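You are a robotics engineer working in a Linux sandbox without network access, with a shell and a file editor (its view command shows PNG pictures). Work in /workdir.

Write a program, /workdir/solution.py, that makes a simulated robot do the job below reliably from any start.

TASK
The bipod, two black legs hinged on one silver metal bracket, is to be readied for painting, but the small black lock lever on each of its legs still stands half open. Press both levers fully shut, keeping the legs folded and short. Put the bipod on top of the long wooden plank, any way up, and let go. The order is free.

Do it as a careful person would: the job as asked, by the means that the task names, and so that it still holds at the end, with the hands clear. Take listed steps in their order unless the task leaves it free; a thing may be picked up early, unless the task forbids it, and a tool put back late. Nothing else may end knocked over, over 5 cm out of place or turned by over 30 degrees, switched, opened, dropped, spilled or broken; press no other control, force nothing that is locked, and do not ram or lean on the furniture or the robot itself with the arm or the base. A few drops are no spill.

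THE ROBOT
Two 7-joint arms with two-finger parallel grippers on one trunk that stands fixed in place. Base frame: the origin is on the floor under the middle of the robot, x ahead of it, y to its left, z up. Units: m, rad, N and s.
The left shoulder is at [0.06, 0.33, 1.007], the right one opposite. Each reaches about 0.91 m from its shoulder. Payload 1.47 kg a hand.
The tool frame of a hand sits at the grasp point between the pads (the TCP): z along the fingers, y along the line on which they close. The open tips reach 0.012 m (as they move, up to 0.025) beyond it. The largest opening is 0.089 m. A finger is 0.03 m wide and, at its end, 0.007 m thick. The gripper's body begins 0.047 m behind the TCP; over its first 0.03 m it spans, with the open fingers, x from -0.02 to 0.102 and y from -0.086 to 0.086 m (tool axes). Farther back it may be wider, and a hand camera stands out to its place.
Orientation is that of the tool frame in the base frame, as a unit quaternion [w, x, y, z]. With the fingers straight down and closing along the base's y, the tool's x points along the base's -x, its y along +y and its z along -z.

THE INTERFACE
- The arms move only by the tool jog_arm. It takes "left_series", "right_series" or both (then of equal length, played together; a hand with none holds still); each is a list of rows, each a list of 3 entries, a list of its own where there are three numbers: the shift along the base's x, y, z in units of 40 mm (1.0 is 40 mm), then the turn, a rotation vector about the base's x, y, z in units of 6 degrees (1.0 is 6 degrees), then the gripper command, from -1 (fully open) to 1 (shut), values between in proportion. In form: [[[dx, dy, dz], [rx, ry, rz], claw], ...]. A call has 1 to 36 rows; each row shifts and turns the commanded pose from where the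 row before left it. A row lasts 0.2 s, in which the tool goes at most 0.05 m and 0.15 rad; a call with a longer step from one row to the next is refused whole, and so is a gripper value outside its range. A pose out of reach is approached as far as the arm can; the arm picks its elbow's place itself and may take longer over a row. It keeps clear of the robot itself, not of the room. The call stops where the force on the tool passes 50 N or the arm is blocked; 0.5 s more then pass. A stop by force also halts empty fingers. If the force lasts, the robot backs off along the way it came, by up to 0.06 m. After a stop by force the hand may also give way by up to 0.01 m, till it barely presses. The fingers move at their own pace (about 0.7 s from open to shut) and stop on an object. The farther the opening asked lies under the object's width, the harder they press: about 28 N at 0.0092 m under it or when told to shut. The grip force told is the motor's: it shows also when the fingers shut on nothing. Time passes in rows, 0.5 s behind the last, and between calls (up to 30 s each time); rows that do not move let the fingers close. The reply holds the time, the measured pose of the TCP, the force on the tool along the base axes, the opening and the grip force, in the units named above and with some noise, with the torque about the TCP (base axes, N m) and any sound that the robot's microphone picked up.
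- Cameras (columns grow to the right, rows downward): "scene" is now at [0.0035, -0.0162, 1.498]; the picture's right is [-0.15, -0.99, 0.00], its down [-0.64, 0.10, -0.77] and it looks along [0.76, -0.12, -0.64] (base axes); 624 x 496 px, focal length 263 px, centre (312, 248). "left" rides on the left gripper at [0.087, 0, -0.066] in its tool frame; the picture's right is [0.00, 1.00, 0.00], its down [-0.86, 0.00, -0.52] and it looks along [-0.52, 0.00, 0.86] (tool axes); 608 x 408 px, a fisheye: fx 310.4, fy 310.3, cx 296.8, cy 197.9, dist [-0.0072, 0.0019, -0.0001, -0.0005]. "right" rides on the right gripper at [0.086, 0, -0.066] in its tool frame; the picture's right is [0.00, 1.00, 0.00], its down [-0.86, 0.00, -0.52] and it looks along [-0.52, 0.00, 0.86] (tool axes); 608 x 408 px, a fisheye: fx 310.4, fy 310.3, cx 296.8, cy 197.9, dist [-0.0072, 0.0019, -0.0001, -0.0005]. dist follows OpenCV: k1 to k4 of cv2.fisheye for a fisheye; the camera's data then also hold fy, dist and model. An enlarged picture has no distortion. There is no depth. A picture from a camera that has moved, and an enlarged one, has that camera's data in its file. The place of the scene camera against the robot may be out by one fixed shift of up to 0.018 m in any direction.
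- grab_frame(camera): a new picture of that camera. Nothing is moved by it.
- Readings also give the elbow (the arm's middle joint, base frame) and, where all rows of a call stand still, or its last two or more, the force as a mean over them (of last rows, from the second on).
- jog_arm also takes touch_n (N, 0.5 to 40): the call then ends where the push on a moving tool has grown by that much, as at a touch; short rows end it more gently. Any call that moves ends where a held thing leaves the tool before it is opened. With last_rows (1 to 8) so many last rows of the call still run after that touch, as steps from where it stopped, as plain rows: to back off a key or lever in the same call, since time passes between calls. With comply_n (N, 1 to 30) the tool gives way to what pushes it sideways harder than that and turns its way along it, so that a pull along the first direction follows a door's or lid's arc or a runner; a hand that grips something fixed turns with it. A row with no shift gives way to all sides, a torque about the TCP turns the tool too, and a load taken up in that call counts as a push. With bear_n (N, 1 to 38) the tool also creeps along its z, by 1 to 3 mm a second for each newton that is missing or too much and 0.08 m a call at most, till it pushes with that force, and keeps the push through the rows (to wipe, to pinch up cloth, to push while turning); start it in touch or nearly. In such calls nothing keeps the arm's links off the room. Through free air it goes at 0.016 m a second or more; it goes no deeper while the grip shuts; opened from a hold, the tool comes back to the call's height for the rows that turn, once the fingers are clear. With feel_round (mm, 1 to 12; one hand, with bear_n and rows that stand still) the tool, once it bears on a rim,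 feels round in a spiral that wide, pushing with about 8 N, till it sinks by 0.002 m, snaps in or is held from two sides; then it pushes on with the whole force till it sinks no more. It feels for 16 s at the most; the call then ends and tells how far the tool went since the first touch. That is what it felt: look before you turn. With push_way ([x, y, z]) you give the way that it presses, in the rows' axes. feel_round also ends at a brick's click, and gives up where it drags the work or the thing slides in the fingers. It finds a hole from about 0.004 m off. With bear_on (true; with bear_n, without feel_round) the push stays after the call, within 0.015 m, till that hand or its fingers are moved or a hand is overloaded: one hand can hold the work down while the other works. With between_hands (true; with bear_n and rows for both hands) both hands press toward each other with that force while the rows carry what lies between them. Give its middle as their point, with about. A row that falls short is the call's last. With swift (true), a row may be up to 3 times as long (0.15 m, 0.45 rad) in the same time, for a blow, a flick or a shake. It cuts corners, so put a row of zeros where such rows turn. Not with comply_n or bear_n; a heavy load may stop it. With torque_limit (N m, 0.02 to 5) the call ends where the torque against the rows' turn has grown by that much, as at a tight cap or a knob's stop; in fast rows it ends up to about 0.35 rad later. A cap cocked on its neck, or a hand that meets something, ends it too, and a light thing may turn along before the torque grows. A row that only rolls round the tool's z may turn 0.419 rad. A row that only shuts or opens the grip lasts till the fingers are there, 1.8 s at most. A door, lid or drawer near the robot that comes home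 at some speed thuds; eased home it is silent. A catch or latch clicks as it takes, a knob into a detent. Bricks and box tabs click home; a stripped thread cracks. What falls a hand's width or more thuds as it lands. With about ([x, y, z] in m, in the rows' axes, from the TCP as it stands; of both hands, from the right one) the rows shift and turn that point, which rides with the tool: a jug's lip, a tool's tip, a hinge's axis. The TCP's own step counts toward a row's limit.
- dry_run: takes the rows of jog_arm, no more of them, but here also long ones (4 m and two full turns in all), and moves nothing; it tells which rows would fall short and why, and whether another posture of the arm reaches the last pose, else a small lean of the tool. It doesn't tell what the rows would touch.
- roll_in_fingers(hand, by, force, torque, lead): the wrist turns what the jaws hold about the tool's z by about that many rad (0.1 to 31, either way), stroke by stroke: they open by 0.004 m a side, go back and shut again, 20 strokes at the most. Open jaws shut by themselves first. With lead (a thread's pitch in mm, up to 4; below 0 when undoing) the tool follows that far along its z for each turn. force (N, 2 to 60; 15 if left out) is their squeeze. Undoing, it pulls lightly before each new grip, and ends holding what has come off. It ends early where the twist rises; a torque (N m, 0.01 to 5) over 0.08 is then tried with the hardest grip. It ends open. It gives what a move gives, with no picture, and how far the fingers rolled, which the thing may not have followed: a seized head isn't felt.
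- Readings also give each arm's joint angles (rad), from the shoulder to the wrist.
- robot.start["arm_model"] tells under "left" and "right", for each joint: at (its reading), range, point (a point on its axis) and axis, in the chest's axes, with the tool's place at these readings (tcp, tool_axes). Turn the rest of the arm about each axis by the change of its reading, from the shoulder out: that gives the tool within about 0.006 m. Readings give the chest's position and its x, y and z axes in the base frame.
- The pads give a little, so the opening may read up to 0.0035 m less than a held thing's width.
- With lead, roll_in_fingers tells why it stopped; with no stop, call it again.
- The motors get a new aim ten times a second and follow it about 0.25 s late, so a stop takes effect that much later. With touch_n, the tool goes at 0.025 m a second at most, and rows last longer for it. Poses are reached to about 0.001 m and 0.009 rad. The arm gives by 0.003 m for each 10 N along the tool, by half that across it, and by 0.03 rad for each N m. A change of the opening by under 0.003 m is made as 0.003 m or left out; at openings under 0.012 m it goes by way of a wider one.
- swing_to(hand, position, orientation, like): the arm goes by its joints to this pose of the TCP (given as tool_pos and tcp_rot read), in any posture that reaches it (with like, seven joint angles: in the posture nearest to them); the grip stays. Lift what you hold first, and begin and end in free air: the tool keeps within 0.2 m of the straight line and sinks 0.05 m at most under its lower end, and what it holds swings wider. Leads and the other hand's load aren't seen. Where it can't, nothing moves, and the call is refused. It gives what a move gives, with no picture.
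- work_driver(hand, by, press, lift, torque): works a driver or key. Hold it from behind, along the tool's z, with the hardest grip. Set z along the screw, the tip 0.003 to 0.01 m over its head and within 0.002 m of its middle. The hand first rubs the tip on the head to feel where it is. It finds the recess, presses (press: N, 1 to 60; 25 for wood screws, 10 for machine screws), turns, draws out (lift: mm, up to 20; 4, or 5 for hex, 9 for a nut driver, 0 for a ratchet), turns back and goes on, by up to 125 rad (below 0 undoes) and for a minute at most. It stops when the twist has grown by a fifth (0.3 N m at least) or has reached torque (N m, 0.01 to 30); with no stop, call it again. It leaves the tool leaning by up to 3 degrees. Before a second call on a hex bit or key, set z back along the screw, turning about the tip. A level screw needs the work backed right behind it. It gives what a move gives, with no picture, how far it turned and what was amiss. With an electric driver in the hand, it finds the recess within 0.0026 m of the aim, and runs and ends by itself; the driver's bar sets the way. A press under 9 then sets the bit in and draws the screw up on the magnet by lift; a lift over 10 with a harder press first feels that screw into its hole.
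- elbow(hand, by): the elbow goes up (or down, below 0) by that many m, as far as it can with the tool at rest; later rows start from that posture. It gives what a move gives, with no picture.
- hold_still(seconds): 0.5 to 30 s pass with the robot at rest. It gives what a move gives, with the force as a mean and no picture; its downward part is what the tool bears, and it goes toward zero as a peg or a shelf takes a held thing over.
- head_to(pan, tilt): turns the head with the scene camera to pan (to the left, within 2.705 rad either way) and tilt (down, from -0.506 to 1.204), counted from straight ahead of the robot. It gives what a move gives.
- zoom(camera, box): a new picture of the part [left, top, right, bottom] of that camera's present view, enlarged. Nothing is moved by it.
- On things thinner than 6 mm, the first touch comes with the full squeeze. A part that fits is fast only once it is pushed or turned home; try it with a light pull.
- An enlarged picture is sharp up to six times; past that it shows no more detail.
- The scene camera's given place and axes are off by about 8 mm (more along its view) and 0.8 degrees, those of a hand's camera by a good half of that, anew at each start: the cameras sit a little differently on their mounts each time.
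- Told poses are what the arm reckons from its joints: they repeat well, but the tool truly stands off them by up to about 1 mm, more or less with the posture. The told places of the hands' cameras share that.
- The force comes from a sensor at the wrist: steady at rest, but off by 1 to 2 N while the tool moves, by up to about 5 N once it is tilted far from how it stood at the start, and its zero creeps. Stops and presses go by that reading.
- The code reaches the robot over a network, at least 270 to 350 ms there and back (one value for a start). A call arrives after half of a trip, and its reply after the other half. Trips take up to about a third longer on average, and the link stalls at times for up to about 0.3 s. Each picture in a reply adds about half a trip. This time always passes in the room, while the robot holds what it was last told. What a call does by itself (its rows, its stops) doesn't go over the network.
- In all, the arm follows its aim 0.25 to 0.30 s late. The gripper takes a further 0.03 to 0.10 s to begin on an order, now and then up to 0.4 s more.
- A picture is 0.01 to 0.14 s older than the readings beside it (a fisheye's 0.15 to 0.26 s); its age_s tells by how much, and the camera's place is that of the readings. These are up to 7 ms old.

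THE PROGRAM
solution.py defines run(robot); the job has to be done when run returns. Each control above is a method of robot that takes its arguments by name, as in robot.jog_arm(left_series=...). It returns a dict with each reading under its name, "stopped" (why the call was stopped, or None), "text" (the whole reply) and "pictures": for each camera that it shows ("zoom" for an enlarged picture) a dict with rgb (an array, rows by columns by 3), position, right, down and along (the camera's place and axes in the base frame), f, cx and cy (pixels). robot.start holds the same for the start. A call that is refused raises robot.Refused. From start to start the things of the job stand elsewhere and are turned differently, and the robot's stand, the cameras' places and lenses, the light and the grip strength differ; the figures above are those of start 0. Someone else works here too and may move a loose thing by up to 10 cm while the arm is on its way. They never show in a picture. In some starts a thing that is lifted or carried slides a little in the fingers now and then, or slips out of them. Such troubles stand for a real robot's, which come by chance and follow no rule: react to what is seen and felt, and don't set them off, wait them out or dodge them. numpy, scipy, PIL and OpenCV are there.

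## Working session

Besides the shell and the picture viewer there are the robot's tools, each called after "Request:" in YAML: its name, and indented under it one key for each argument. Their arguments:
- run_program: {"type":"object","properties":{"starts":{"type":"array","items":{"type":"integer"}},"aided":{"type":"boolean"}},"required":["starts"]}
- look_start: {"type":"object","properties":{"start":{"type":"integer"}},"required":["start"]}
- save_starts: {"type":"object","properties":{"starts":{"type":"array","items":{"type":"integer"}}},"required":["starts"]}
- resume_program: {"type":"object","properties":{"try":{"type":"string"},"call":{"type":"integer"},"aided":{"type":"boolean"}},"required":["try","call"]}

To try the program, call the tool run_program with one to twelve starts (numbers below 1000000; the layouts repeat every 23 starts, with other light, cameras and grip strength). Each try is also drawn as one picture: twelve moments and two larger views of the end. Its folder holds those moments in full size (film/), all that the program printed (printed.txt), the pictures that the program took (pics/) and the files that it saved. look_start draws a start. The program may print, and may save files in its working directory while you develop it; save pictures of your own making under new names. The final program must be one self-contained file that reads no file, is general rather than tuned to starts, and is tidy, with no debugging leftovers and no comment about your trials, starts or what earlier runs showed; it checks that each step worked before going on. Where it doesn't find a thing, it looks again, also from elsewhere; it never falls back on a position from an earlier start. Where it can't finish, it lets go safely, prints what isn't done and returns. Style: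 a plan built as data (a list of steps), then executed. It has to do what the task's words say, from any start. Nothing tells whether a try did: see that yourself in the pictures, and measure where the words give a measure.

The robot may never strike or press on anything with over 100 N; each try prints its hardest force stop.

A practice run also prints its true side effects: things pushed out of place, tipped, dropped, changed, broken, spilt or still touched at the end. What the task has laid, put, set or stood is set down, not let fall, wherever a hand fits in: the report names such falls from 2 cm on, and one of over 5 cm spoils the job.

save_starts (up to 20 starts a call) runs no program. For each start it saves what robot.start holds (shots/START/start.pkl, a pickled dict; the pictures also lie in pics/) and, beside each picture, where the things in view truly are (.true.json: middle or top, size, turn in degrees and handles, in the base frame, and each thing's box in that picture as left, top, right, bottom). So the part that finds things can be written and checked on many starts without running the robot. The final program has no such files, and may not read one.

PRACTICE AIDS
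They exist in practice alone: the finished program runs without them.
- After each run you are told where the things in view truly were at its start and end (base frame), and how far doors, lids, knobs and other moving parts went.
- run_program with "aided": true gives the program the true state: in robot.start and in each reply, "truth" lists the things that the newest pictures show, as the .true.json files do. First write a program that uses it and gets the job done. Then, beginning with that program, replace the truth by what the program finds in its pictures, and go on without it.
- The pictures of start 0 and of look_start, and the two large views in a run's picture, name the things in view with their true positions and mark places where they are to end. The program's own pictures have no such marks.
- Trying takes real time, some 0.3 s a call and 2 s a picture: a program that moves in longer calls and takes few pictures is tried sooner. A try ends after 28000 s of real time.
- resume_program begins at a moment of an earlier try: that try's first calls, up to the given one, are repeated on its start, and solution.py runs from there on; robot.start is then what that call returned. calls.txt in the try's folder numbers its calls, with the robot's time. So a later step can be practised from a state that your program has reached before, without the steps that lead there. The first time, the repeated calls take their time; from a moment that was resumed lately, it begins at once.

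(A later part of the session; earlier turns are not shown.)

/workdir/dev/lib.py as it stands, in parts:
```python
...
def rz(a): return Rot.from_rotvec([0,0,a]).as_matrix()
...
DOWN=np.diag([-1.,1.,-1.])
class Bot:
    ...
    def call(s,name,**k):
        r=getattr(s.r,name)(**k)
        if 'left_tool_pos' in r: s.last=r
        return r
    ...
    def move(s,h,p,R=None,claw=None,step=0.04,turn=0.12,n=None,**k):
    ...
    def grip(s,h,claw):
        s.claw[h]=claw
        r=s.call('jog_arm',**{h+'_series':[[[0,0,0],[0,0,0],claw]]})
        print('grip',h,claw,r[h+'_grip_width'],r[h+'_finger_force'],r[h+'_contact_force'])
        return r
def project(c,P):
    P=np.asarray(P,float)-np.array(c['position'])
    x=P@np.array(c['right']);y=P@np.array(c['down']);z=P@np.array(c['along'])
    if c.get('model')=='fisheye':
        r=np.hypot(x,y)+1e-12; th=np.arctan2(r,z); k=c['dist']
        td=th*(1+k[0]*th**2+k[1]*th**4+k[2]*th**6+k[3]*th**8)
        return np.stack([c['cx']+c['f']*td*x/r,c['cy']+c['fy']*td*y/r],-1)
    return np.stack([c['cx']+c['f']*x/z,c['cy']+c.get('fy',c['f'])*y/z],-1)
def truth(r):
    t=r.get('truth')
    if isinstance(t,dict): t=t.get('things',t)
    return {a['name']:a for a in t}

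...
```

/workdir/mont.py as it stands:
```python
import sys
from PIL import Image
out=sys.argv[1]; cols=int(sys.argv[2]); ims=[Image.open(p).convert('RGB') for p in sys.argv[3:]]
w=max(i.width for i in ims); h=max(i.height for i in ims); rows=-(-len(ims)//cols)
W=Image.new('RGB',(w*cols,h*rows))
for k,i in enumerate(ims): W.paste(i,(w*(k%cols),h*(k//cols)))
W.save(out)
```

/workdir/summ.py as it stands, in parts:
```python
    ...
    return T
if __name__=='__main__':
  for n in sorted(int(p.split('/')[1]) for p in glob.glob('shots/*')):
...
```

View /workdir/pics/a.png

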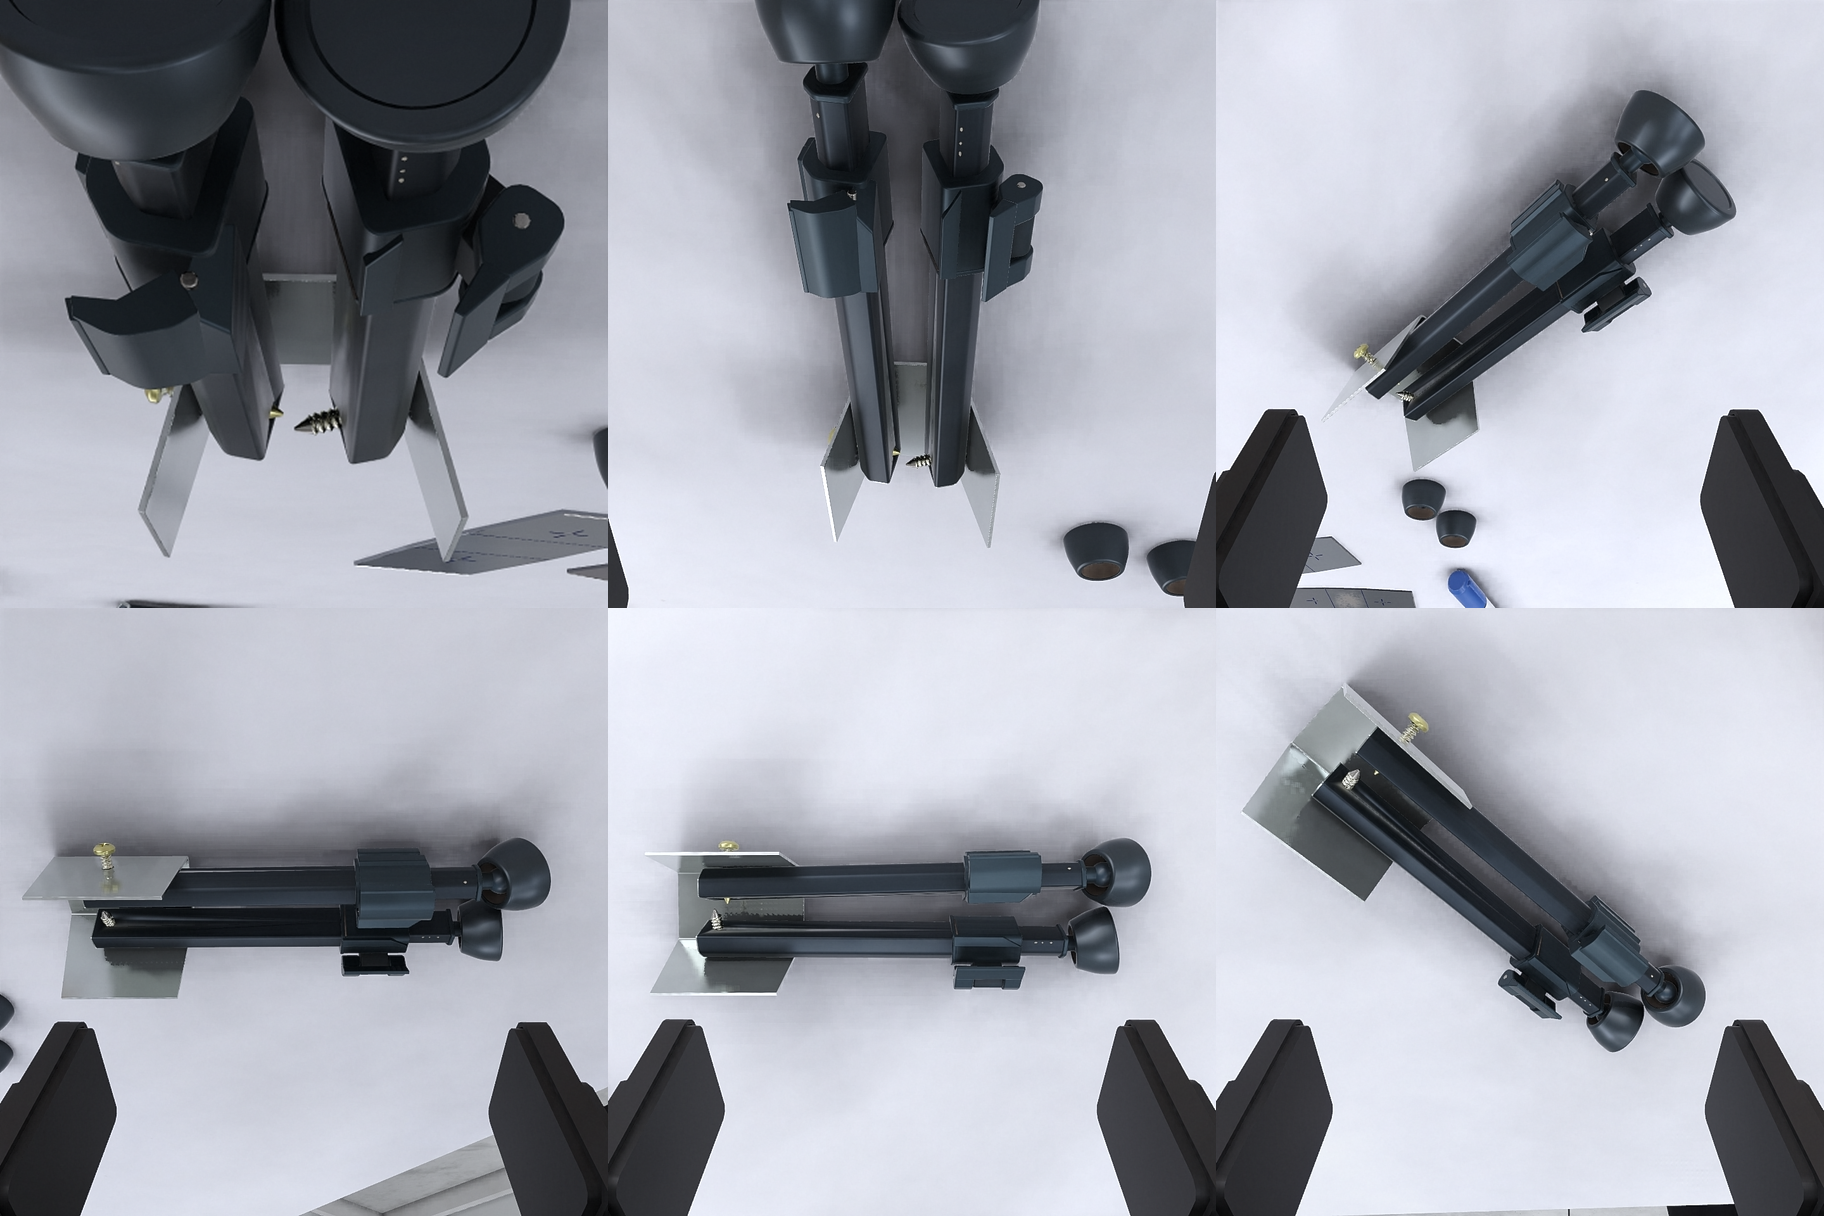

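View /workdir/pics/b.png

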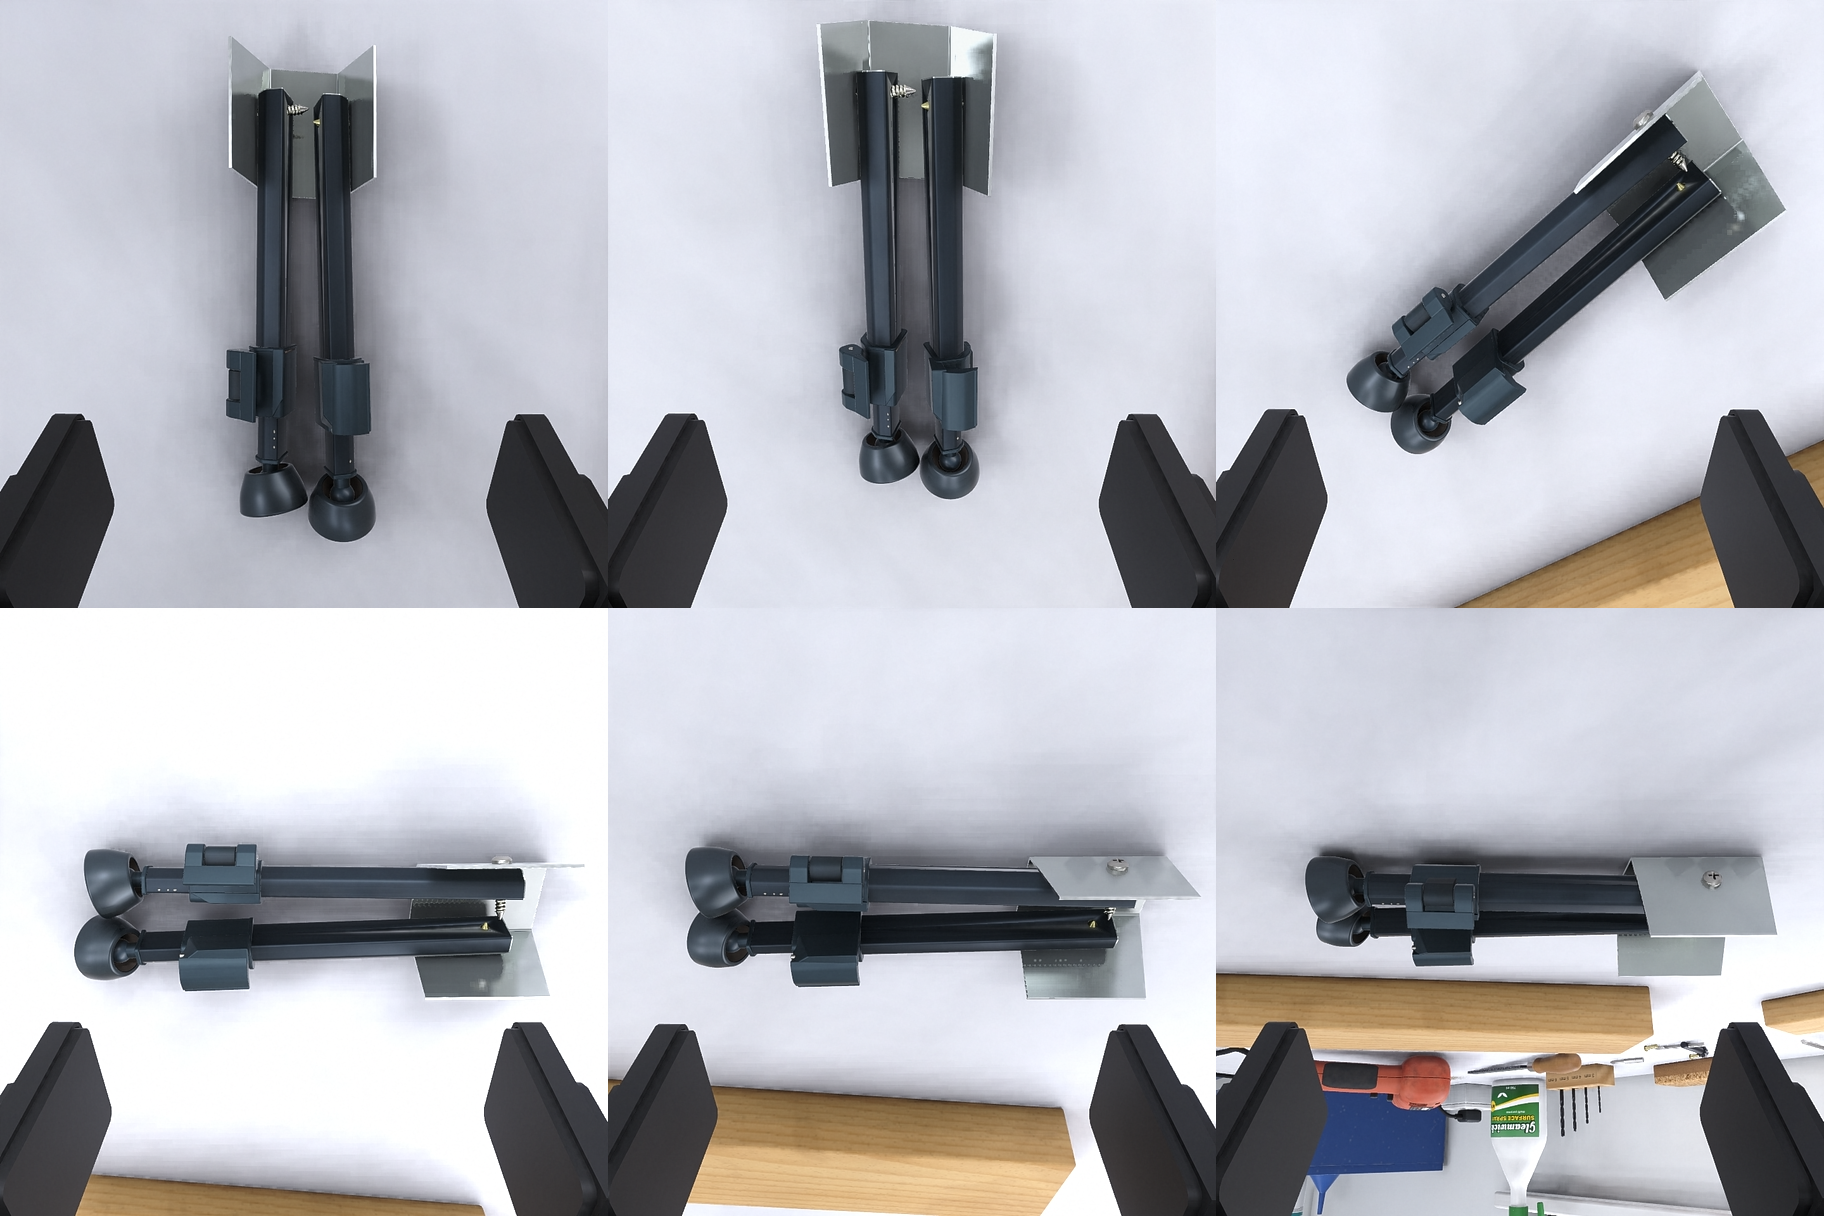

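```bash
cd /workdir; cat > dev/io_.py <<'E'
import json,glob,numpy as np
from PIL import Image
def load(p):
    c=json.load(open(p[:-4]+'.json'))
    for k in('position','right','down','along','dist'):
        if k in c: c[k]=np.array(c[k])
    c['rgb']=np.array(Image.open(p).convert('RGB'))
    return c
E
cat > dev/ba.py <<'E'
import sys; sys.path.insert(0,'/workdir/dev')
from lib import *; from io_ import *
from scipy.optimize import least_squares
np.set_printoptions(precision=1,suppress=True,linewidth=150)
Z=[load(p) for p in sorted(glob.glob('runs/003_start11/pics/*zoom.png'))]
F=[load(p) for p in sorted(glob.glob('runs/003_start11/pics/*left.png'))][1:]
print(np.round(Z[0]['along'],4).tolist(),np.round(F[0]['along'],4).tolist(),{k:v for k,v in Z[0].items() if k!='rgb'})
obs={
'Lpin':{0:(521,219),1:(414,185),2:(425,282),5:(297,371)},
'Rpin':{0:(188,281),1:(244,196),2:(375,233),8:(242,402)},
'Stip':{0:(295,429),1:(297,463),6:(308,111),7:(308,93)},
'Gtip':{0:(283,412),1:(293,453),6:(313,123),7:(312,106)},
'LwF':{0:(446,562),1:(382,547),2:(199,470),3:(62,389),4:(43,385),5:(27,203),6:(230,37),7:(210,24),9:(584,258),10:(592,289),11:(561,326)},
'LwR':{0:(466,517),1:(391,474),2:(262,428),3:(177,389),4:(170,387),5:(150,292),6:(230,167),7:(222,185),8:(359,191),9:(446,262),10:(451,292),11:(428,327)},
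'RwF':{0:(167,556),1:(229,541),2:(107,421),3:(23,289),4:(38,245),6:(376,46),7:(388,34),8:(569,210),9:(549,388),10:(536,390),11:(505,366)},
'RwR':{0:(141,511),1:(215,466),3:(165,291),6:(376,176),7:(382,194),8:(450,299),9:(426,389),10:(420,390),11:(402,367)},
'LtipB':{0:(443,375),1:(378,300),3:(343,367),7:(255,356)},
'LtipF':{0:(455,288),1:(389,210),3:(408,365),7:(260,417)},
'RtipF':{0:(68,298),1:(182,201),6:(370,433),7:(369,428),9:(183,382),10:(186,377)},
'RtipB':{0:(100,366),1:(194,293),6:(370,364),7:(369,368),9:(249,381),10:(250,377)},
}
yaw=np.radians(42); B=rz(yaw); o=np.array([0.734,0.314,0.8])
names=list(obs)
def fix(c,x):
    A=np.array([c['right'],c['down'],c['along']]).T
    A2=A@Rot.from_rotvec(x[3:6]).as_matrix()
    return dict(c,position=c['position']+A@x[:3],right=A2[:,0],down=A2[:,1],along=A2[:,2])
def res(x,show=False):
    r=[]
    for i,n in enumerate(names):
        P=o+B@x[6+3*i:9+3*i]
        e=[project(fix(Z[k],x),P)-u for k,u in obs[n].items()]
        if show: print(n,x[6+3*i:9+3*i]*1000,np.linalg.norm(e,axis=1))
        r+=list(np.ravel(e))
    return np.r_[r,x[:3]/0.004,x[3:6]/0.008]
x0=np.r_[np.zeros(6),np.tile([-0.05,0,0.02],len(names))]
s=least_squares(res,x0,loss='soft_l1',f_scale=2)
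res(s.x,True); print(s.x[:3]*1000,np.degrees(s.x[3:6]))
np.save('dev/he11.npy',s.x[:6])
E
python3 dev/ba.py
```

```text
[0.7105, 0.6409, -0.2905] [0.7104, 0.6411, -0.2904] {'position': array([0.5, 0.1, 0.9]), 'right': array([-0.7,  0.7,  0. ]), 'down': array([0.2, 0.2, 1. ]), 'along': array([ 0.7,  0.6, -0.3]), 'f': 1778.9, 'cx': 308.6, 'cy': 303.4, 'age_s': 0.181}
Lpin [-114.5   24.4   20.7] [ 1.8  3.1  4.3 40.8]
Rpin [-119.6  -12.    30. ] [0.5 1.3 1.3 2.7]
Stip [ 0.4 -1.4 18.5] [0.7 1.4 0.1 0.3]
Gtip [-3.4 -3.2 16.6] [0.8 1.  0.5 1.5]
LwF [18.2 25.9 38.7] [0.7 1.  1.  0.9 1.6 0.9 0.7 1.  2.2 0.3 2.2]
LwR [-26.9  25.3  38.7] [1.8 0.4 1.5 1.4 2.2 1.8 0.7 1.3 1.5 4.1 3.  6.3]
RwF [ 15.7 -24.   38.3] [0.9 1.6 1.1 1.4 1.3 2.1 0.9 0.4 0.3 1.2 2.7]
RwR [-29.5 -24.6  38.4] [0.9 0.7 3.9 1.7 0.6 1.1 0.7 0.6 2. ]
LtipB [-90.4  17.5  32.5] [1.  2.7 2.6 3.8]
LtipF [-116.1   17.1   29.7] [3.2 5.1 6.  2.7]
RtipF [-119.9  -24.7   32.2] [0.8 1.2 0.9 1.9 1.3 1.9]
RtipB [-94.5 -24.1  32.9] [1.  3.5 0.9 1.3 0.4 1.7]
[ 1.  -0.6 -0.8] [ 0.1 -0.  -0.4]
```

```bash
cd /workdir; cat > dev/e3.py <<'E'
def run(robot):
    b=Bot(robot)
    T=truth(robot.start)
    c=np.array(T['bipod']['centre']); yaw=np.radians(T['bipod']['yaw'])
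    B=rz(yaw); o=np.array([c[0],c[1],0.8])
    L=lambda x,y,z:o+B@np.array([x,y,z])
    h='left'; R=B@DOWN
    tips={}
    for claw in (-1,0,0.35,0.7,1):
        b.move(h,[0.56,0.36,0.84],R,claw=claw); b.grip(h,claw)
        robot.zoom(camera=h,box=[100,180,500,408]) if claw<0.5 else robot.zoom(camera=h,box=[220,180,380,340])
        r=b.move(h,[0.56,0.36,0.80],R,touch_n=3,step=0.003)
        r=b.call('hold_still',seconds=0.5)
        print('TIP',claw,r[h+'_grip_width'],r[h+'_tool_pos'],r[h+'_contact_force'])
        tips[claw]=r[h+'_tool_pos'][2]-0.8+0.0003*r[h+'_contact_force'][2]*0
    b.move(h,[0.56,0.36,0.9],R)
    tip=tips[1]
    def look():
        z=robot.zoom(camera=h,box=[240,190,360,310]); T=truth(z)
        return [(k[:5],T[k]['now'],T[k]['centre']) for k in T if 'lever' in k]
    for (x,y,z0,z1) in ((-0.104,0.013,0.036,0.018),(-0.108,-0.026,0.038,0.016)):
        b.move(h,L(x,y,0.06+tip),R)
        for z in np.arange(z0,z1,-0.002):
            r=b.move(h,L(x,y,z+tip),R,n=3)
            print('   z',round(z,4),'tipz',round(r[h+'_tool_pos'][2]-0.8-tip,4),'F',np.round(B.T@r[h+'_contact_force'],1),look(),[l for l in r['text'].split('\n') if 'sound' in l or 'hear' in l])
            if r[h+'_contact_force'][2]>25: break
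        b.move(h,L(x,y,0.06+tip),R); print(look())
E
cat dev/lib.py dev/e3.py > solution.py
```

```text
(no output)
```

Request:
run_program:
  starts: [11]
  aided: true

```text
start 11: the program ran to its end; ended at 89 s after 72 calls; force stops 0; side effects: none; picture: runs/004_start11/film.png
truly, at the start (base frame, m): left leg lock lever middle [0.641, 0.262, 0.825], turned to 45.0 degrees (shut 0.0, open 80.0); right leg lock lever middle [0.665, 0.229, 0.833], turned to 45.0 degrees (shut 0.0, open 80.0); bipod middle [0.734, 0.314, 0.82], turned 42.0 degrees; length of timber middle [0.744, 0.049, 0.819], turned -144.0 degrees; left swivel foot middle [0.614, 0.223, 0.813], turned to -7.7 degrees (shut -32.0, open 32.0); right swivel foot middle [0.63, 0.199, 0.815], turned to 26.5 degrees (shut -32.0, open 32.0); left inner leg tube middle [0.67, 0.273, 0.814], slid to -0.0 (shut 0.0, open 0.085); left bipod leg middle [0.676, 0.279, 0.814], turned to -0.1 degrees (shut 0.0, open 90.0); right inner leg tube middle [0.684, 0.251, 0.816], slid to -0.0 (shut 0.0, open 0.085); right bipod leg middle [0.69, 0.257, 0.817], turned to -0.1 degrees (shut 0.0, open 90.0); spare rubber foot middle [0.75, 0.435, 0.808], turned -90.0 degrees; spare rubber foot middle [0.735, 0.475, 0.808], turned -50.0 degrees
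truly, at the end (base frame, m): left leg lock lever middle [0.638, 0.278, 0.822], turned to -0.0 degrees (shut 0.0, open 80.0); right leg lock lever middle [0.657, 0.244, 0.824], turned to -0.0 degrees (shut 0.0, open 80.0); bipod middle [0.735, 0.321, 0.82], turned 36.0 degrees; length of timber middle [0.744, 0.049, 0.819], turned -144.0 degrees; right inner leg tube middle [0.678, 0.264, 0.813], slid to -0.0 (shut 0.0, open 0.085); right bipod leg middle [0.686, 0.27, 0.814], turned to -2.2 degrees (shut 0.0, open 90.0); right swivel foot middle [0.619, 0.219, 0.813], turned to -27.8 degrees (shut -32.0, open 32.0); left inner leg tube middle [0.668, 0.287, 0.813], slid to 0.0 (shut 0.0, open 0.085); left swivel foot middle [0.607, 0.244, 0.812], turned to -23.9 degrees (shut -32.0, open 32.0); left bipod leg middle [0.674, 0.292, 0.814], turned to -0.3 degrees (shut 0.0, open 90.0); spare rubber foot middle [0.75, 0.435, 0.808], turned -90.0 degrees; spare rubber foot middle [0.735, 0.475, 0.808], turned -50.0 degrees; backing block middle [1.01, 0.3, 0.811], turned -90.0 degrees; front wing of the bright blank middle [0.845, 0.523, 0.801], turned to -0.0 degrees (shut 0.0, open 75.0); bright aluminium blank middle [0.88, 0.53, 0.801], turned -78.0 degrees; back wing of the bright blank middle [0.915, 0.537, 0.801], turned to -0.0 degrees (shut 0.0, open 75.0)
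truly, parts that move: left leg lock lever turns from 0 (shut) to 80 (open) degrees: 45 at the start, -0 to 45 on the way, -0 at the end; right leg lock lever turns from 0 (shut) to 80 (open) degrees: 45 at the start, -0 to 45 on the way, -0 at the end; left swivel foot turns from -32 (shut) to 32 (open) degrees: -7.7 at the start, -24.2 to -7.7 on the way, -23.9 at the end; right swivel foot turns from -32 (shut) to 32 (open) degrees: 26.5 at the start, -27.8 to 26.5 on the way, -27.8 at the end; left inner leg tube slides from 0 (shut) to 85 (open) mm: -0 at the start, -0 to -0 on the way, 0 at the end; left bipod leg turns from 0 (shut) to 90 (open) degrees: -0.1 at the start, -0.3 to -0.1 on the way, -0.3 at the end; right inner leg tube slides from 0 (shut) to 85 (open) mm: -0 at the start, -0 to -0 on the way, -0 at the end; right bipod leg turns from 0 (shut) to 90 (open) degrees: -0.1 at the start, -2.2 to 0.6 on the way, -2.2 at the end
])] []
move left [0.6711 0.2224 0.8606] got [0.6717 0.222  0.8611] rot err 0.006 F [0.0, -0.5, 0.4] w 0.0 None
   z 0.036 tipz 0.0365 F [-0.3 -0.4  0.4] [('left ', -0.0, [0.642, 0.265, 0.822]), ('right', 45.0, [0.665, 0.233, 0.833])] []
move left [0.6711 0.2224 0.8586] got [0.6706 0.2223 0.8589] rot err 0.003 F [0.4, -0.4, 0.8] w 0.0 None
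   z 0.034 tipz 0.0343 F [ 0.  -0.6  0.8] [('left ', -0.0, [0.642, 0.265, 0.822]), ('right', 40.1, [0.665, 0.233, 0.833])] []
move left [0.6711 0.2224 0.8566] got [0.6707 0.2225 0.8566] rot err 0.003 F [0.8, -0.8, 1.3] w 0.0 None
   z 0.032 tipz 0.032 F [ 0.1 -1.1  1.3] [('left ', -0.0, [0.642, 0.265, 0.822]), ('right', 30.3, [0.665, 0.233, 0.832])] []
move left [0.6711 0.2224 0.8546] got [0.672  0.2225 0.854 ] rot err 0.007 F [0.4, -0.6, 0.6] w 0.0 None
   z 0.03 tipz 0.0294 F [-0.1 -0.7  0.6] [('left ', -0.0, [0.642, 0.265, 0.822]), ('right', 20.0, [0.666, 0.233, 0.831])] []
move left [0.6711 0.2224 0.8526] got [0.6707 0.223  0.8524] rot err 0.004 F [0.1, -0.1, 0.1] w 0.0 None
   z 0.028 tipz 0.0278 F [ 0.  -0.1  0.1] [('left ', -0.0, [0.642, 0.265, 0.822]), ('right', 0.1, [0.665, 0.233, 0.828])] ['heard: click']
move left [0.6711 0.2224 0.8506] got [0.6708 0.2217 0.8515] rot err 0.004 F [-0.3, -0.1, 0.4] w 0.0 None
   z 0.026 tipz 0.0269 F [-0.3  0.1  0.4] [('left ', -0.0, [0.642, 0.265, 0.822]), ('right', 0.1, [0.665, 0.233, 0.828])] []
move left [0.6711 0.2224 0.8486] got [0.6712 0.2222 0.8495] rot err 0.010 F [0.8, -1.4, 2.5] w 0.0 None
   z 0.024 tipz 0.0249 F [-0.3 -1.6  2.5] [('left ', -0.0, [0.642, 0.266, 0.822]), ('right', -0.0, [0.665, 0.234, 0.828])] []
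move left [0.6711 0.2224 0.8466] got [0.6726 0.2233 0.8487] rot err 0.003 F [2.3, -0.2, 5.4] w 0.0 None
   z 0.022 tipz 0.0241 F [ 1.6 -1.7  5.4] [('left ', -0.0, [0.643, 0.267, 0.823]), ('right', -0.0, [0.666, 0.235, 0.828])] []
move left [0.6711 0.2224 0.8446] got [0.6729 0.2233 0.848 ] rot err 0.004 F [4.0, 0.2, 8.7] w 0.0 None
   z 0.02 tipz 0.0234 F [ 3.1 -2.5  8.7] [('left ', -0.0, [0.643, 0.267, 0.823]), ('right', -0.0, [0.666, 0.235, 0.827])] []
move left [0.6711 0.2224 0.8426] got [0.6676 0.2215 0.8346] rot err 0.008 F [-0.1, -0.4, 0.2] w 0.0 None
   z 0.018 tipz 0.01 F [-0.3 -0.2  0.2] [('left ', -0.0, [0.638, 0.278, 0.822]), ('right', -0.0, [0.657, 0.244, 0.824])] []
move left [0.6711 0.2224 0.8846] got [0.671  0.2225 0.8855] rot err 0.003 F [-0.3, 0.0, 0.0] w 0.0 None
[('left ', -0.0, [0.638, 0.278, 0.822]), ('right', -0.0, [0.657, 0.244, 0.824])]
```

```bash
cd /workdir; grep -E "TIP|   z|^\[" runs/004_start11/printed.txt; Z=($(ls runs/004_start11/pics/*zoom.png)); echo ${#Z[@]}; python3 mont.py pics/a.png 3 ${Z[0]} ${Z[4]} ${Z[5]} ${Z[8]} ${Z[10]} ${Z[12]};  python3 mont.py pics/b.png 3 ${Z[@]: -12:1} ${Z[@]: -10:1} ${Z[@]: -7:1} ${Z[@]: -3:3}
```

```text
TIP -1 0.0887 [0.5604, 0.3604, 0.8126] [-0.1, -0.3, 0.5]
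TIP 0 0.0447 [0.5595, 0.3602, 0.824] [-0.4, 0.4, 0.3]
TIP 0.35 0.0287 [0.5604, 0.3599, 0.8254] [0.1, -0.2, 0.3]
TIP 0.7 0.0136 [0.5598, 0.36, 0.8257] [0.3, -0.3, 0.4]
TIP 1 0.0 [0.5604, 0.3598, 0.8246] [0.3, -0.6, 0.0]
   z 0.036 tipz 0.0353 F [ 0.  -0.1  0.3] [('left ', 45.0, [0.641, 0.262, 0.825]), ('right', 45.0, [0.665, 0.229, 0.833])] []
   z 0.034 tipz 0.0343 F [-0.  -0.5  0.1] [('left ', 45.0, [0.641, 0.262, 0.825]), ('right', 45.0, [0.665, 0.229, 0.833])] []
   z 0.032 tipz 0.032 F [-0.1 -0.6  1.3] [('left ', 34.9, [0.64, 0.263, 0.825]), ('right', 45.0, [0.663, 0.23, 0.834])] []
   z 0.03 tipz 0.0301 F [-1.  -0.6  1. ] [('left ', 24.6, [0.639, 0.264, 0.823]), ('right', 45.0, [0.661, 0.232, 0.836])] []
   z 0.028 tipz 0.0274 F [-0.1  0.3  0.5] [('left ', 0.1, [0.64, 0.263, 0.823]), ('right', 45.0, [0.664, 0.231, 0.833])] ['heard: click']
   z 0.026 tipz 0.0261 F [ 0.  -0.1  0. ] [('left ', -0.0, [0.64, 0.263, 0.823]), ('right', 45.0, [0.664, 0.231, 0.833])] []
   z 0.024 tipz 0.0252 F [ 0.1 -0.1  2.7] [('left ', -0.0, [0.641, 0.264, 0.823]), ('right', 45.0, [0.664, 0.232, 0.833])] []
   z 0.022 tipz 0.0245 F [ 0.1 -0.8  5.2] [('left ', -0.0, [0.641, 0.264, 0.822]), ('right', 45.0, [0.665, 0.232, 0.833])] []
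   z 0.02 tipz 0.0237 F [ 0.8 -0.6 10. ] [('left ', -0.0, [0.642, 0.265, 0.822]), ('right', 45.0, [0.665, 0.233, 0.833])] []
[('left ', -0.0, [0.642, 0.265, 0.822]), ('right', 45.0, [0.665, 0.233, 0.833])]
   z 0.038 tipz 0.0376 F [-0.3 -0.2  0.2] [('left ', -0.0, [0.642, 0.265, 0.822]), ('right', 45.0, [0.665, 0.233, 0.833])] []
   z 0.036 tipz 0.0365 F [-0.3 -0.4  0.4] [('left ', -0.0, [0.642, 0.265, 0.822]), ('right', 45.0, [0.665, 0.233, 0.833])] []
   z 0.034 tipz 0.0343 F [ 0.  -0.6  0.8] [('left ', -0.0, [0.642, 0.265, 0.822]), ('right', 40.1, [0.665, 0.233, 0.833])] []
   z 0.032 tipz 0.032 F [ 0.1 -1.1  1.3] [('left ', -0.0, [0.642, 0.265, 0.822]), ('right', 30.3, [0.665, 0.233, 0.832])] []
   z 0.03 tipz 0.0294 F [-0.1 -0.7  0.6] [('left ', -0.0, [0.642, 0.265, 0.822]), ('right', 20.0, [0.666, 0.233, 0.831])] []
   z 0.028 tipz 0.0278 F [ 0.  -0.1  0.1] [('left ', -0.0, [0.642, 0.265, 0.822]), ('right', 0.1, [0.665, 0.233, 0.828])] ['heard: click']
   z 0.026 tipz 0.0269 F [-0.3  0.1  0.4] [('left ', -0.0, [0.642, 0.265, 0.822]), ('right', 0.1, [0.665, 0.233, 0.828])] []
   z 0.024 tipz 0.0249 F [-0.3 -1.6  2.5] [('left ', -0.0, [0.642, 0.266, 0.822]), ('right', -0.0, [0.665, 0.234, 0.828])] []
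   z 0.022 tipz 0.0241 F [ 1.6 -1.7  5.4] [('left ', -0.0, [0.643, 0.267, 0.823]), ('right', -0.0, [0.666, 0.235, 0.828])] []
   z 0.02 tipz 0.0234 F [ 3.1 -2.5  8.7] [('left ', -0.0, [0.643, 0.267, 0.823]), ('right', -0.0, [0.666, 0.235, 0.827])] []
   z 0.018 tipz 0.01 F [-0.3 -0.2  0.2] [('left ', -0.0, [0.638, 0.278, 0.822]), ('right', -0.0, [0.657, 0.244, 0.824])] []
[('left ', -0.0, [0.638, 0.278, 0.822]), ('right', -0.0, [0.657, 0.244, 0.824])]
27
```

View /workdir/pics/a.png

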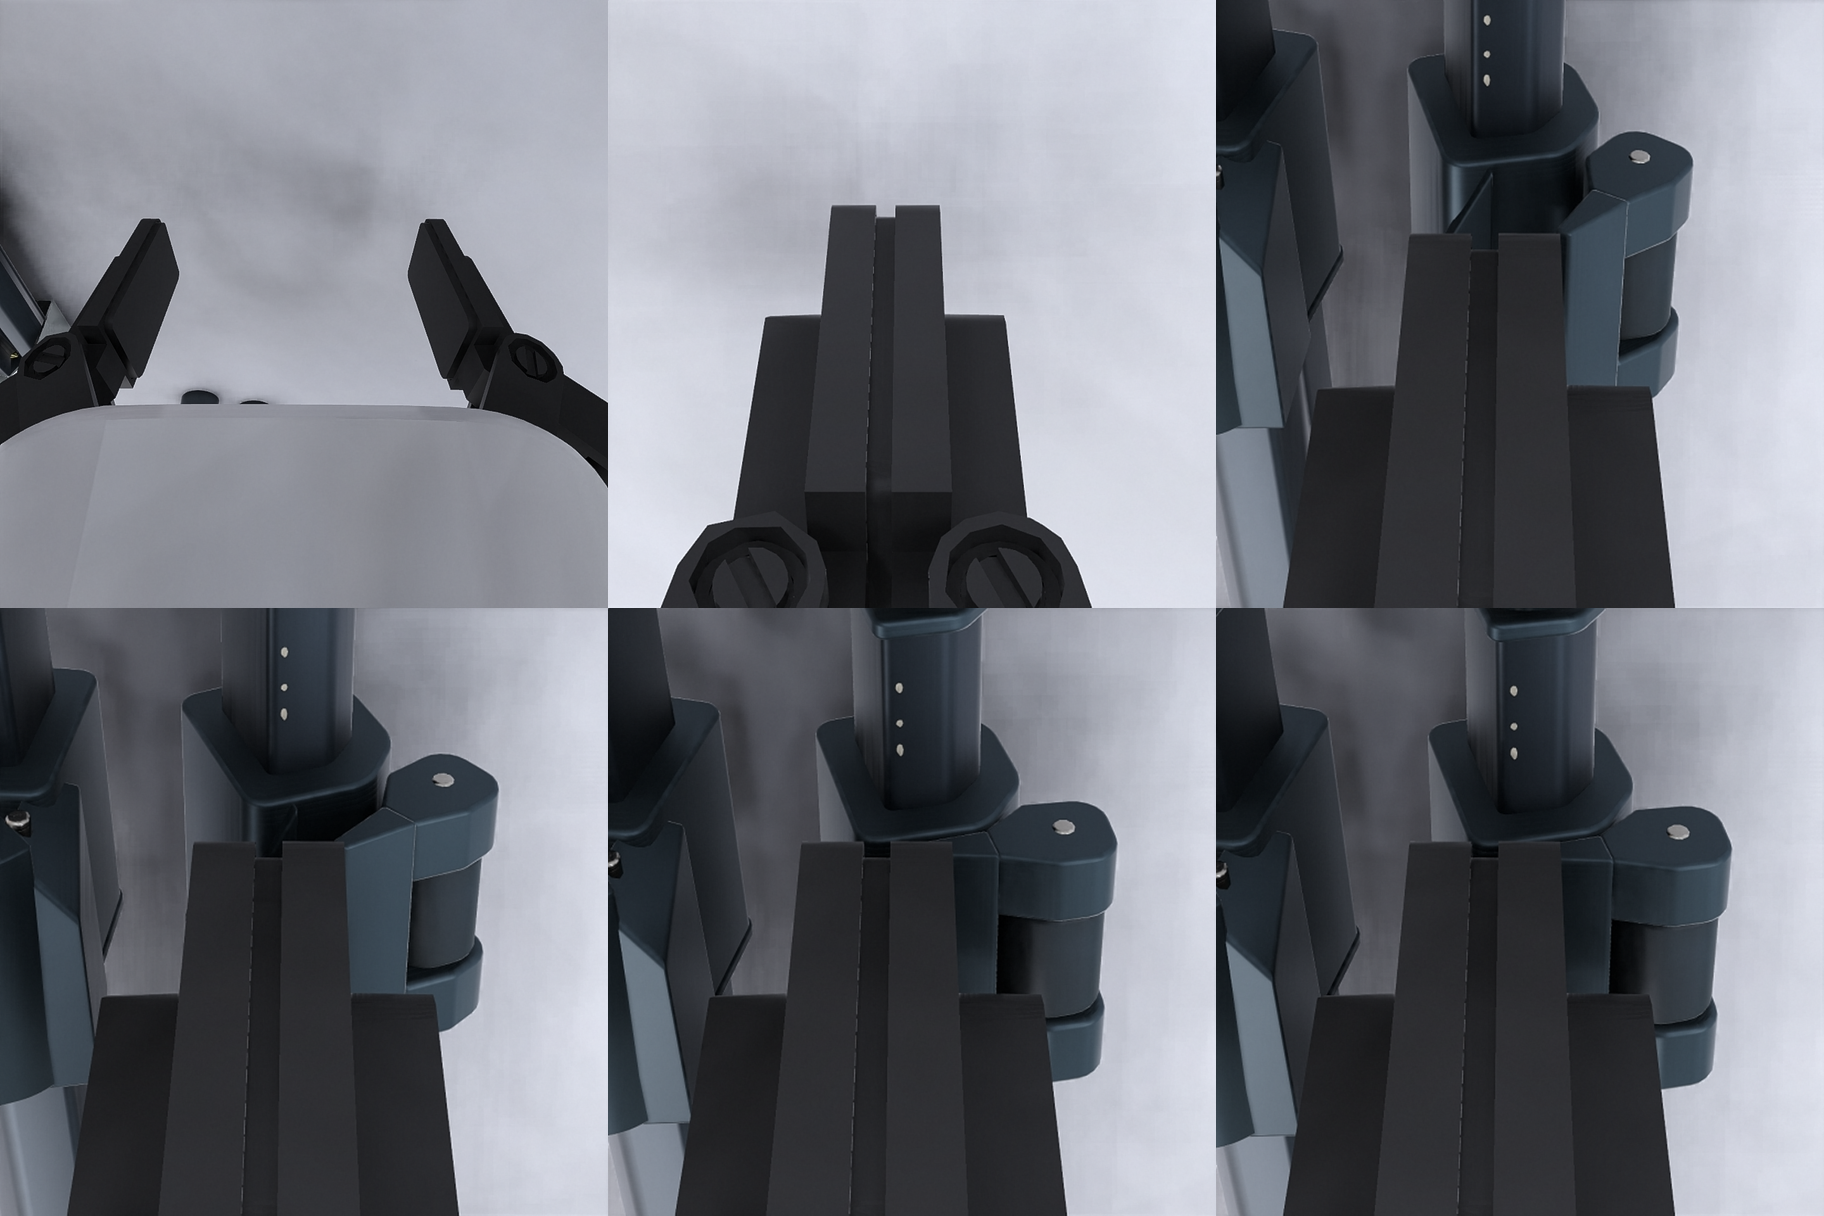

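View /workdir/pics/b.png

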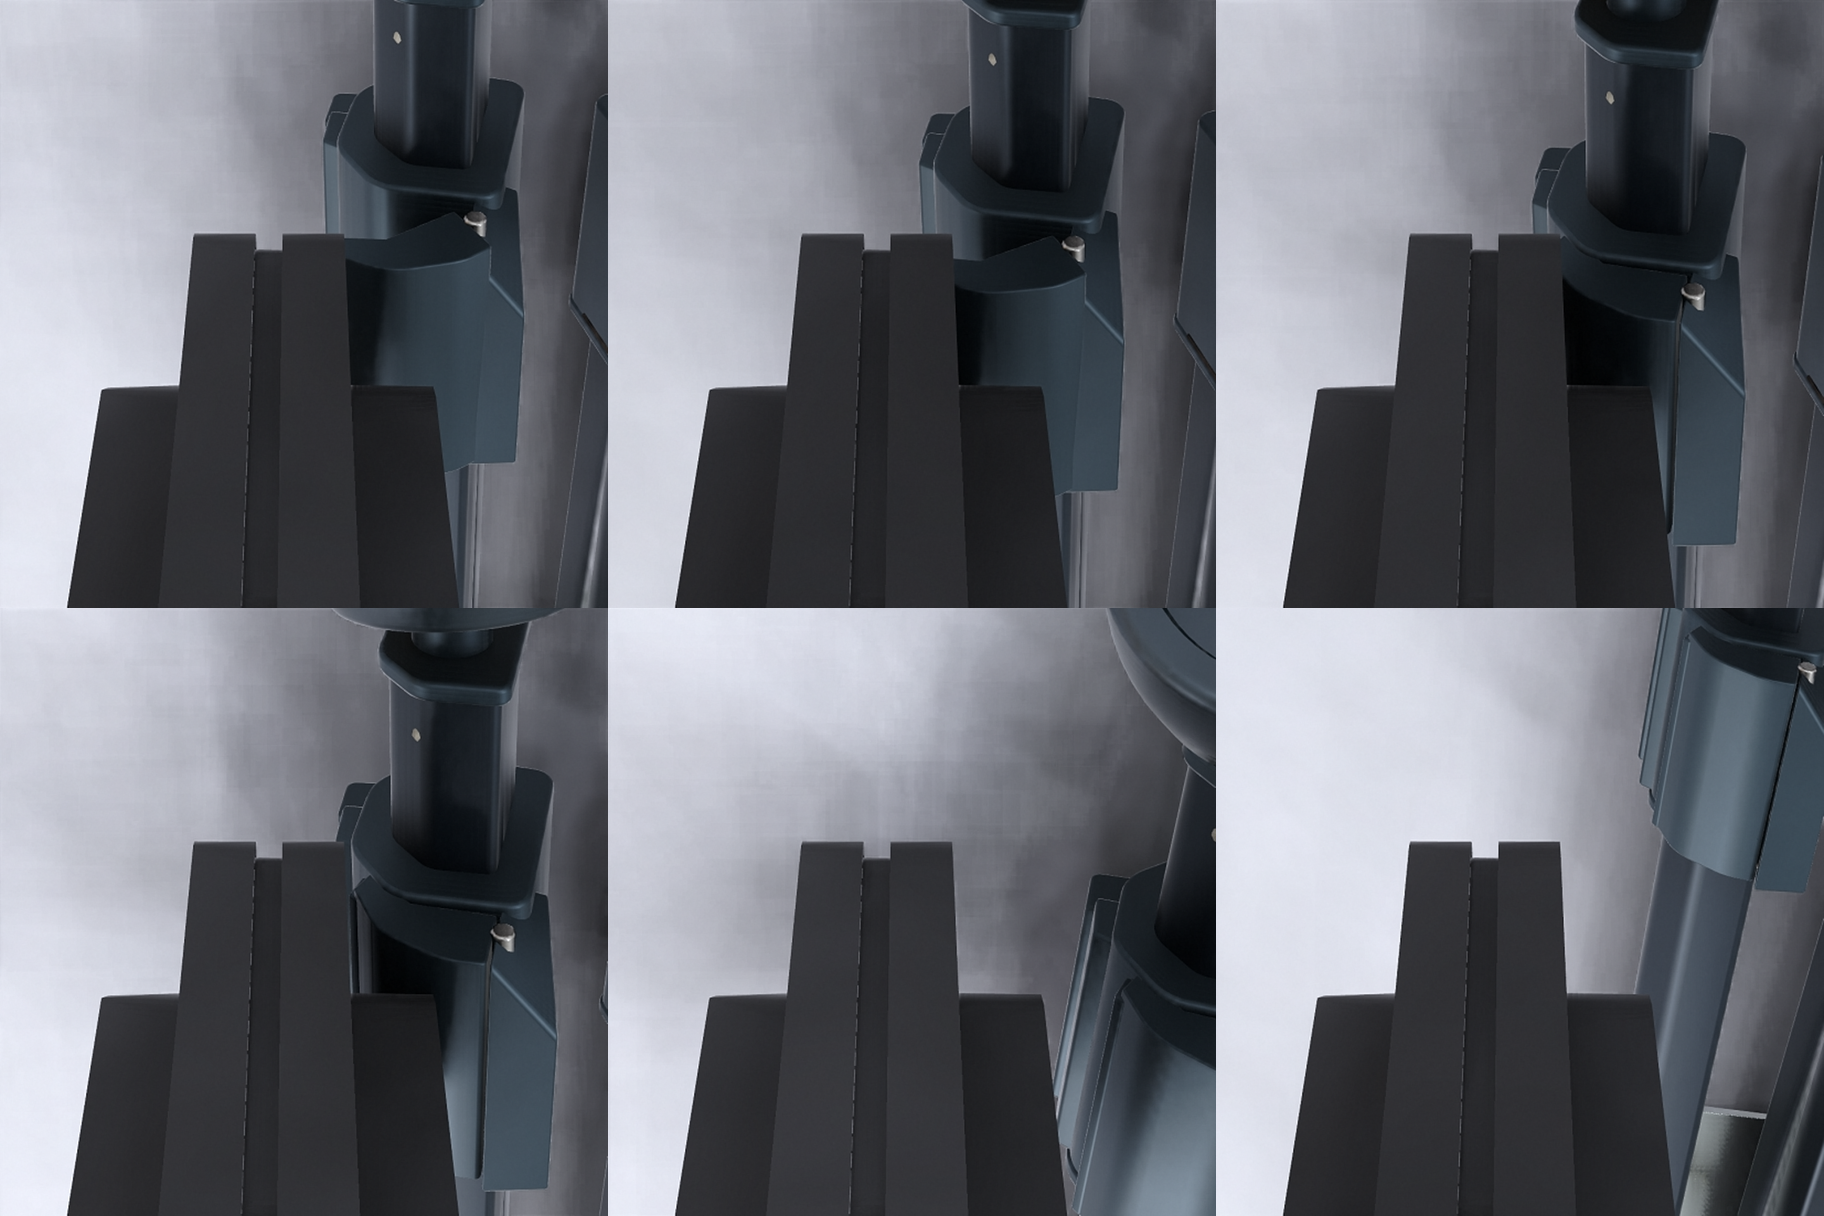

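```bash
cd /workdir; cat > dev/sect.py <<'E'
import sys; sys.path.insert(0,'/workdir/dev')
from lib import *; from io_ import *
he=np.load('dev/he11.npy')
def fix(c,x=he):
    A=np.array([c['right'],c['down'],c['along']]).T
    A2=A@Rot.from_rotvec(x[3:6]).as_matrix()
    return dict(c,position=c['position']+A@x[:3],right=A2[:,0],down=A2[:,1],along=A2[:,2])
yaw=np.radians(42); B=rz(yaw); o=np.array([0.734,0.314,0.8])
def sect(c,x,y0,y1,s=18):
    Y,Zz=np.meshgrid(np.arange(y0*s,y1*s)/s,np.arange(42*s,-2*s,-1)/s)
    P=o+np.stack([np.full_like(Y,x),Y,Zz],-1)@B.T/1000
    u=project(fix(c),P).astype(np.float32)
    im=cv2.remap(c['rgb'],u[...,0],u[...,1],cv2.INTER_CUBIC)
    im=(255*(im/255.)**0.5).astype(np.uint8).copy()
    for y in range(y0,y1+1):
        if y%5==0:
            cv2.line(im,((y-y0)*s,0),((y-y0)*s,10000),(255,80,80),1); cv2.putText(im,str(y),((y-y0)*s+2,12),0,0.45,(255,255,0),1)
    for z in range(0,41,5):
        cv2.line(im,(0,(42-z)*s),(10000,(42-z)*s),(255,80,80),1); cv2.putText(im,str(z),(2,(42-z)*s-2),0,0.45,(255,255,0),1)
    return im
if __name__=='__main__':
    Z=[load(p) for p in sorted(glob.glob('runs/003_start11/pics/*zoom.png'))]
    W=[load(p) for p in sorted(glob.glob('runs/004_start11/pics/*zoom.png'))]
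    a=np.hstack([sect(Z[0],-119.6,-32,0),sect(Z[0],-115,0,35),sect(W[5],-115,0,35)])
    b=np.hstack([sect(Z[1],-119.6,-32,0),sect(Z[1],-115,0,35),sect(Z[7],7,-35,0)])
    Image.fromarray(np.vstack([a,b])).save('pics/a.png')
E
python3 dev/sect.py
```

```text
(no output)
```

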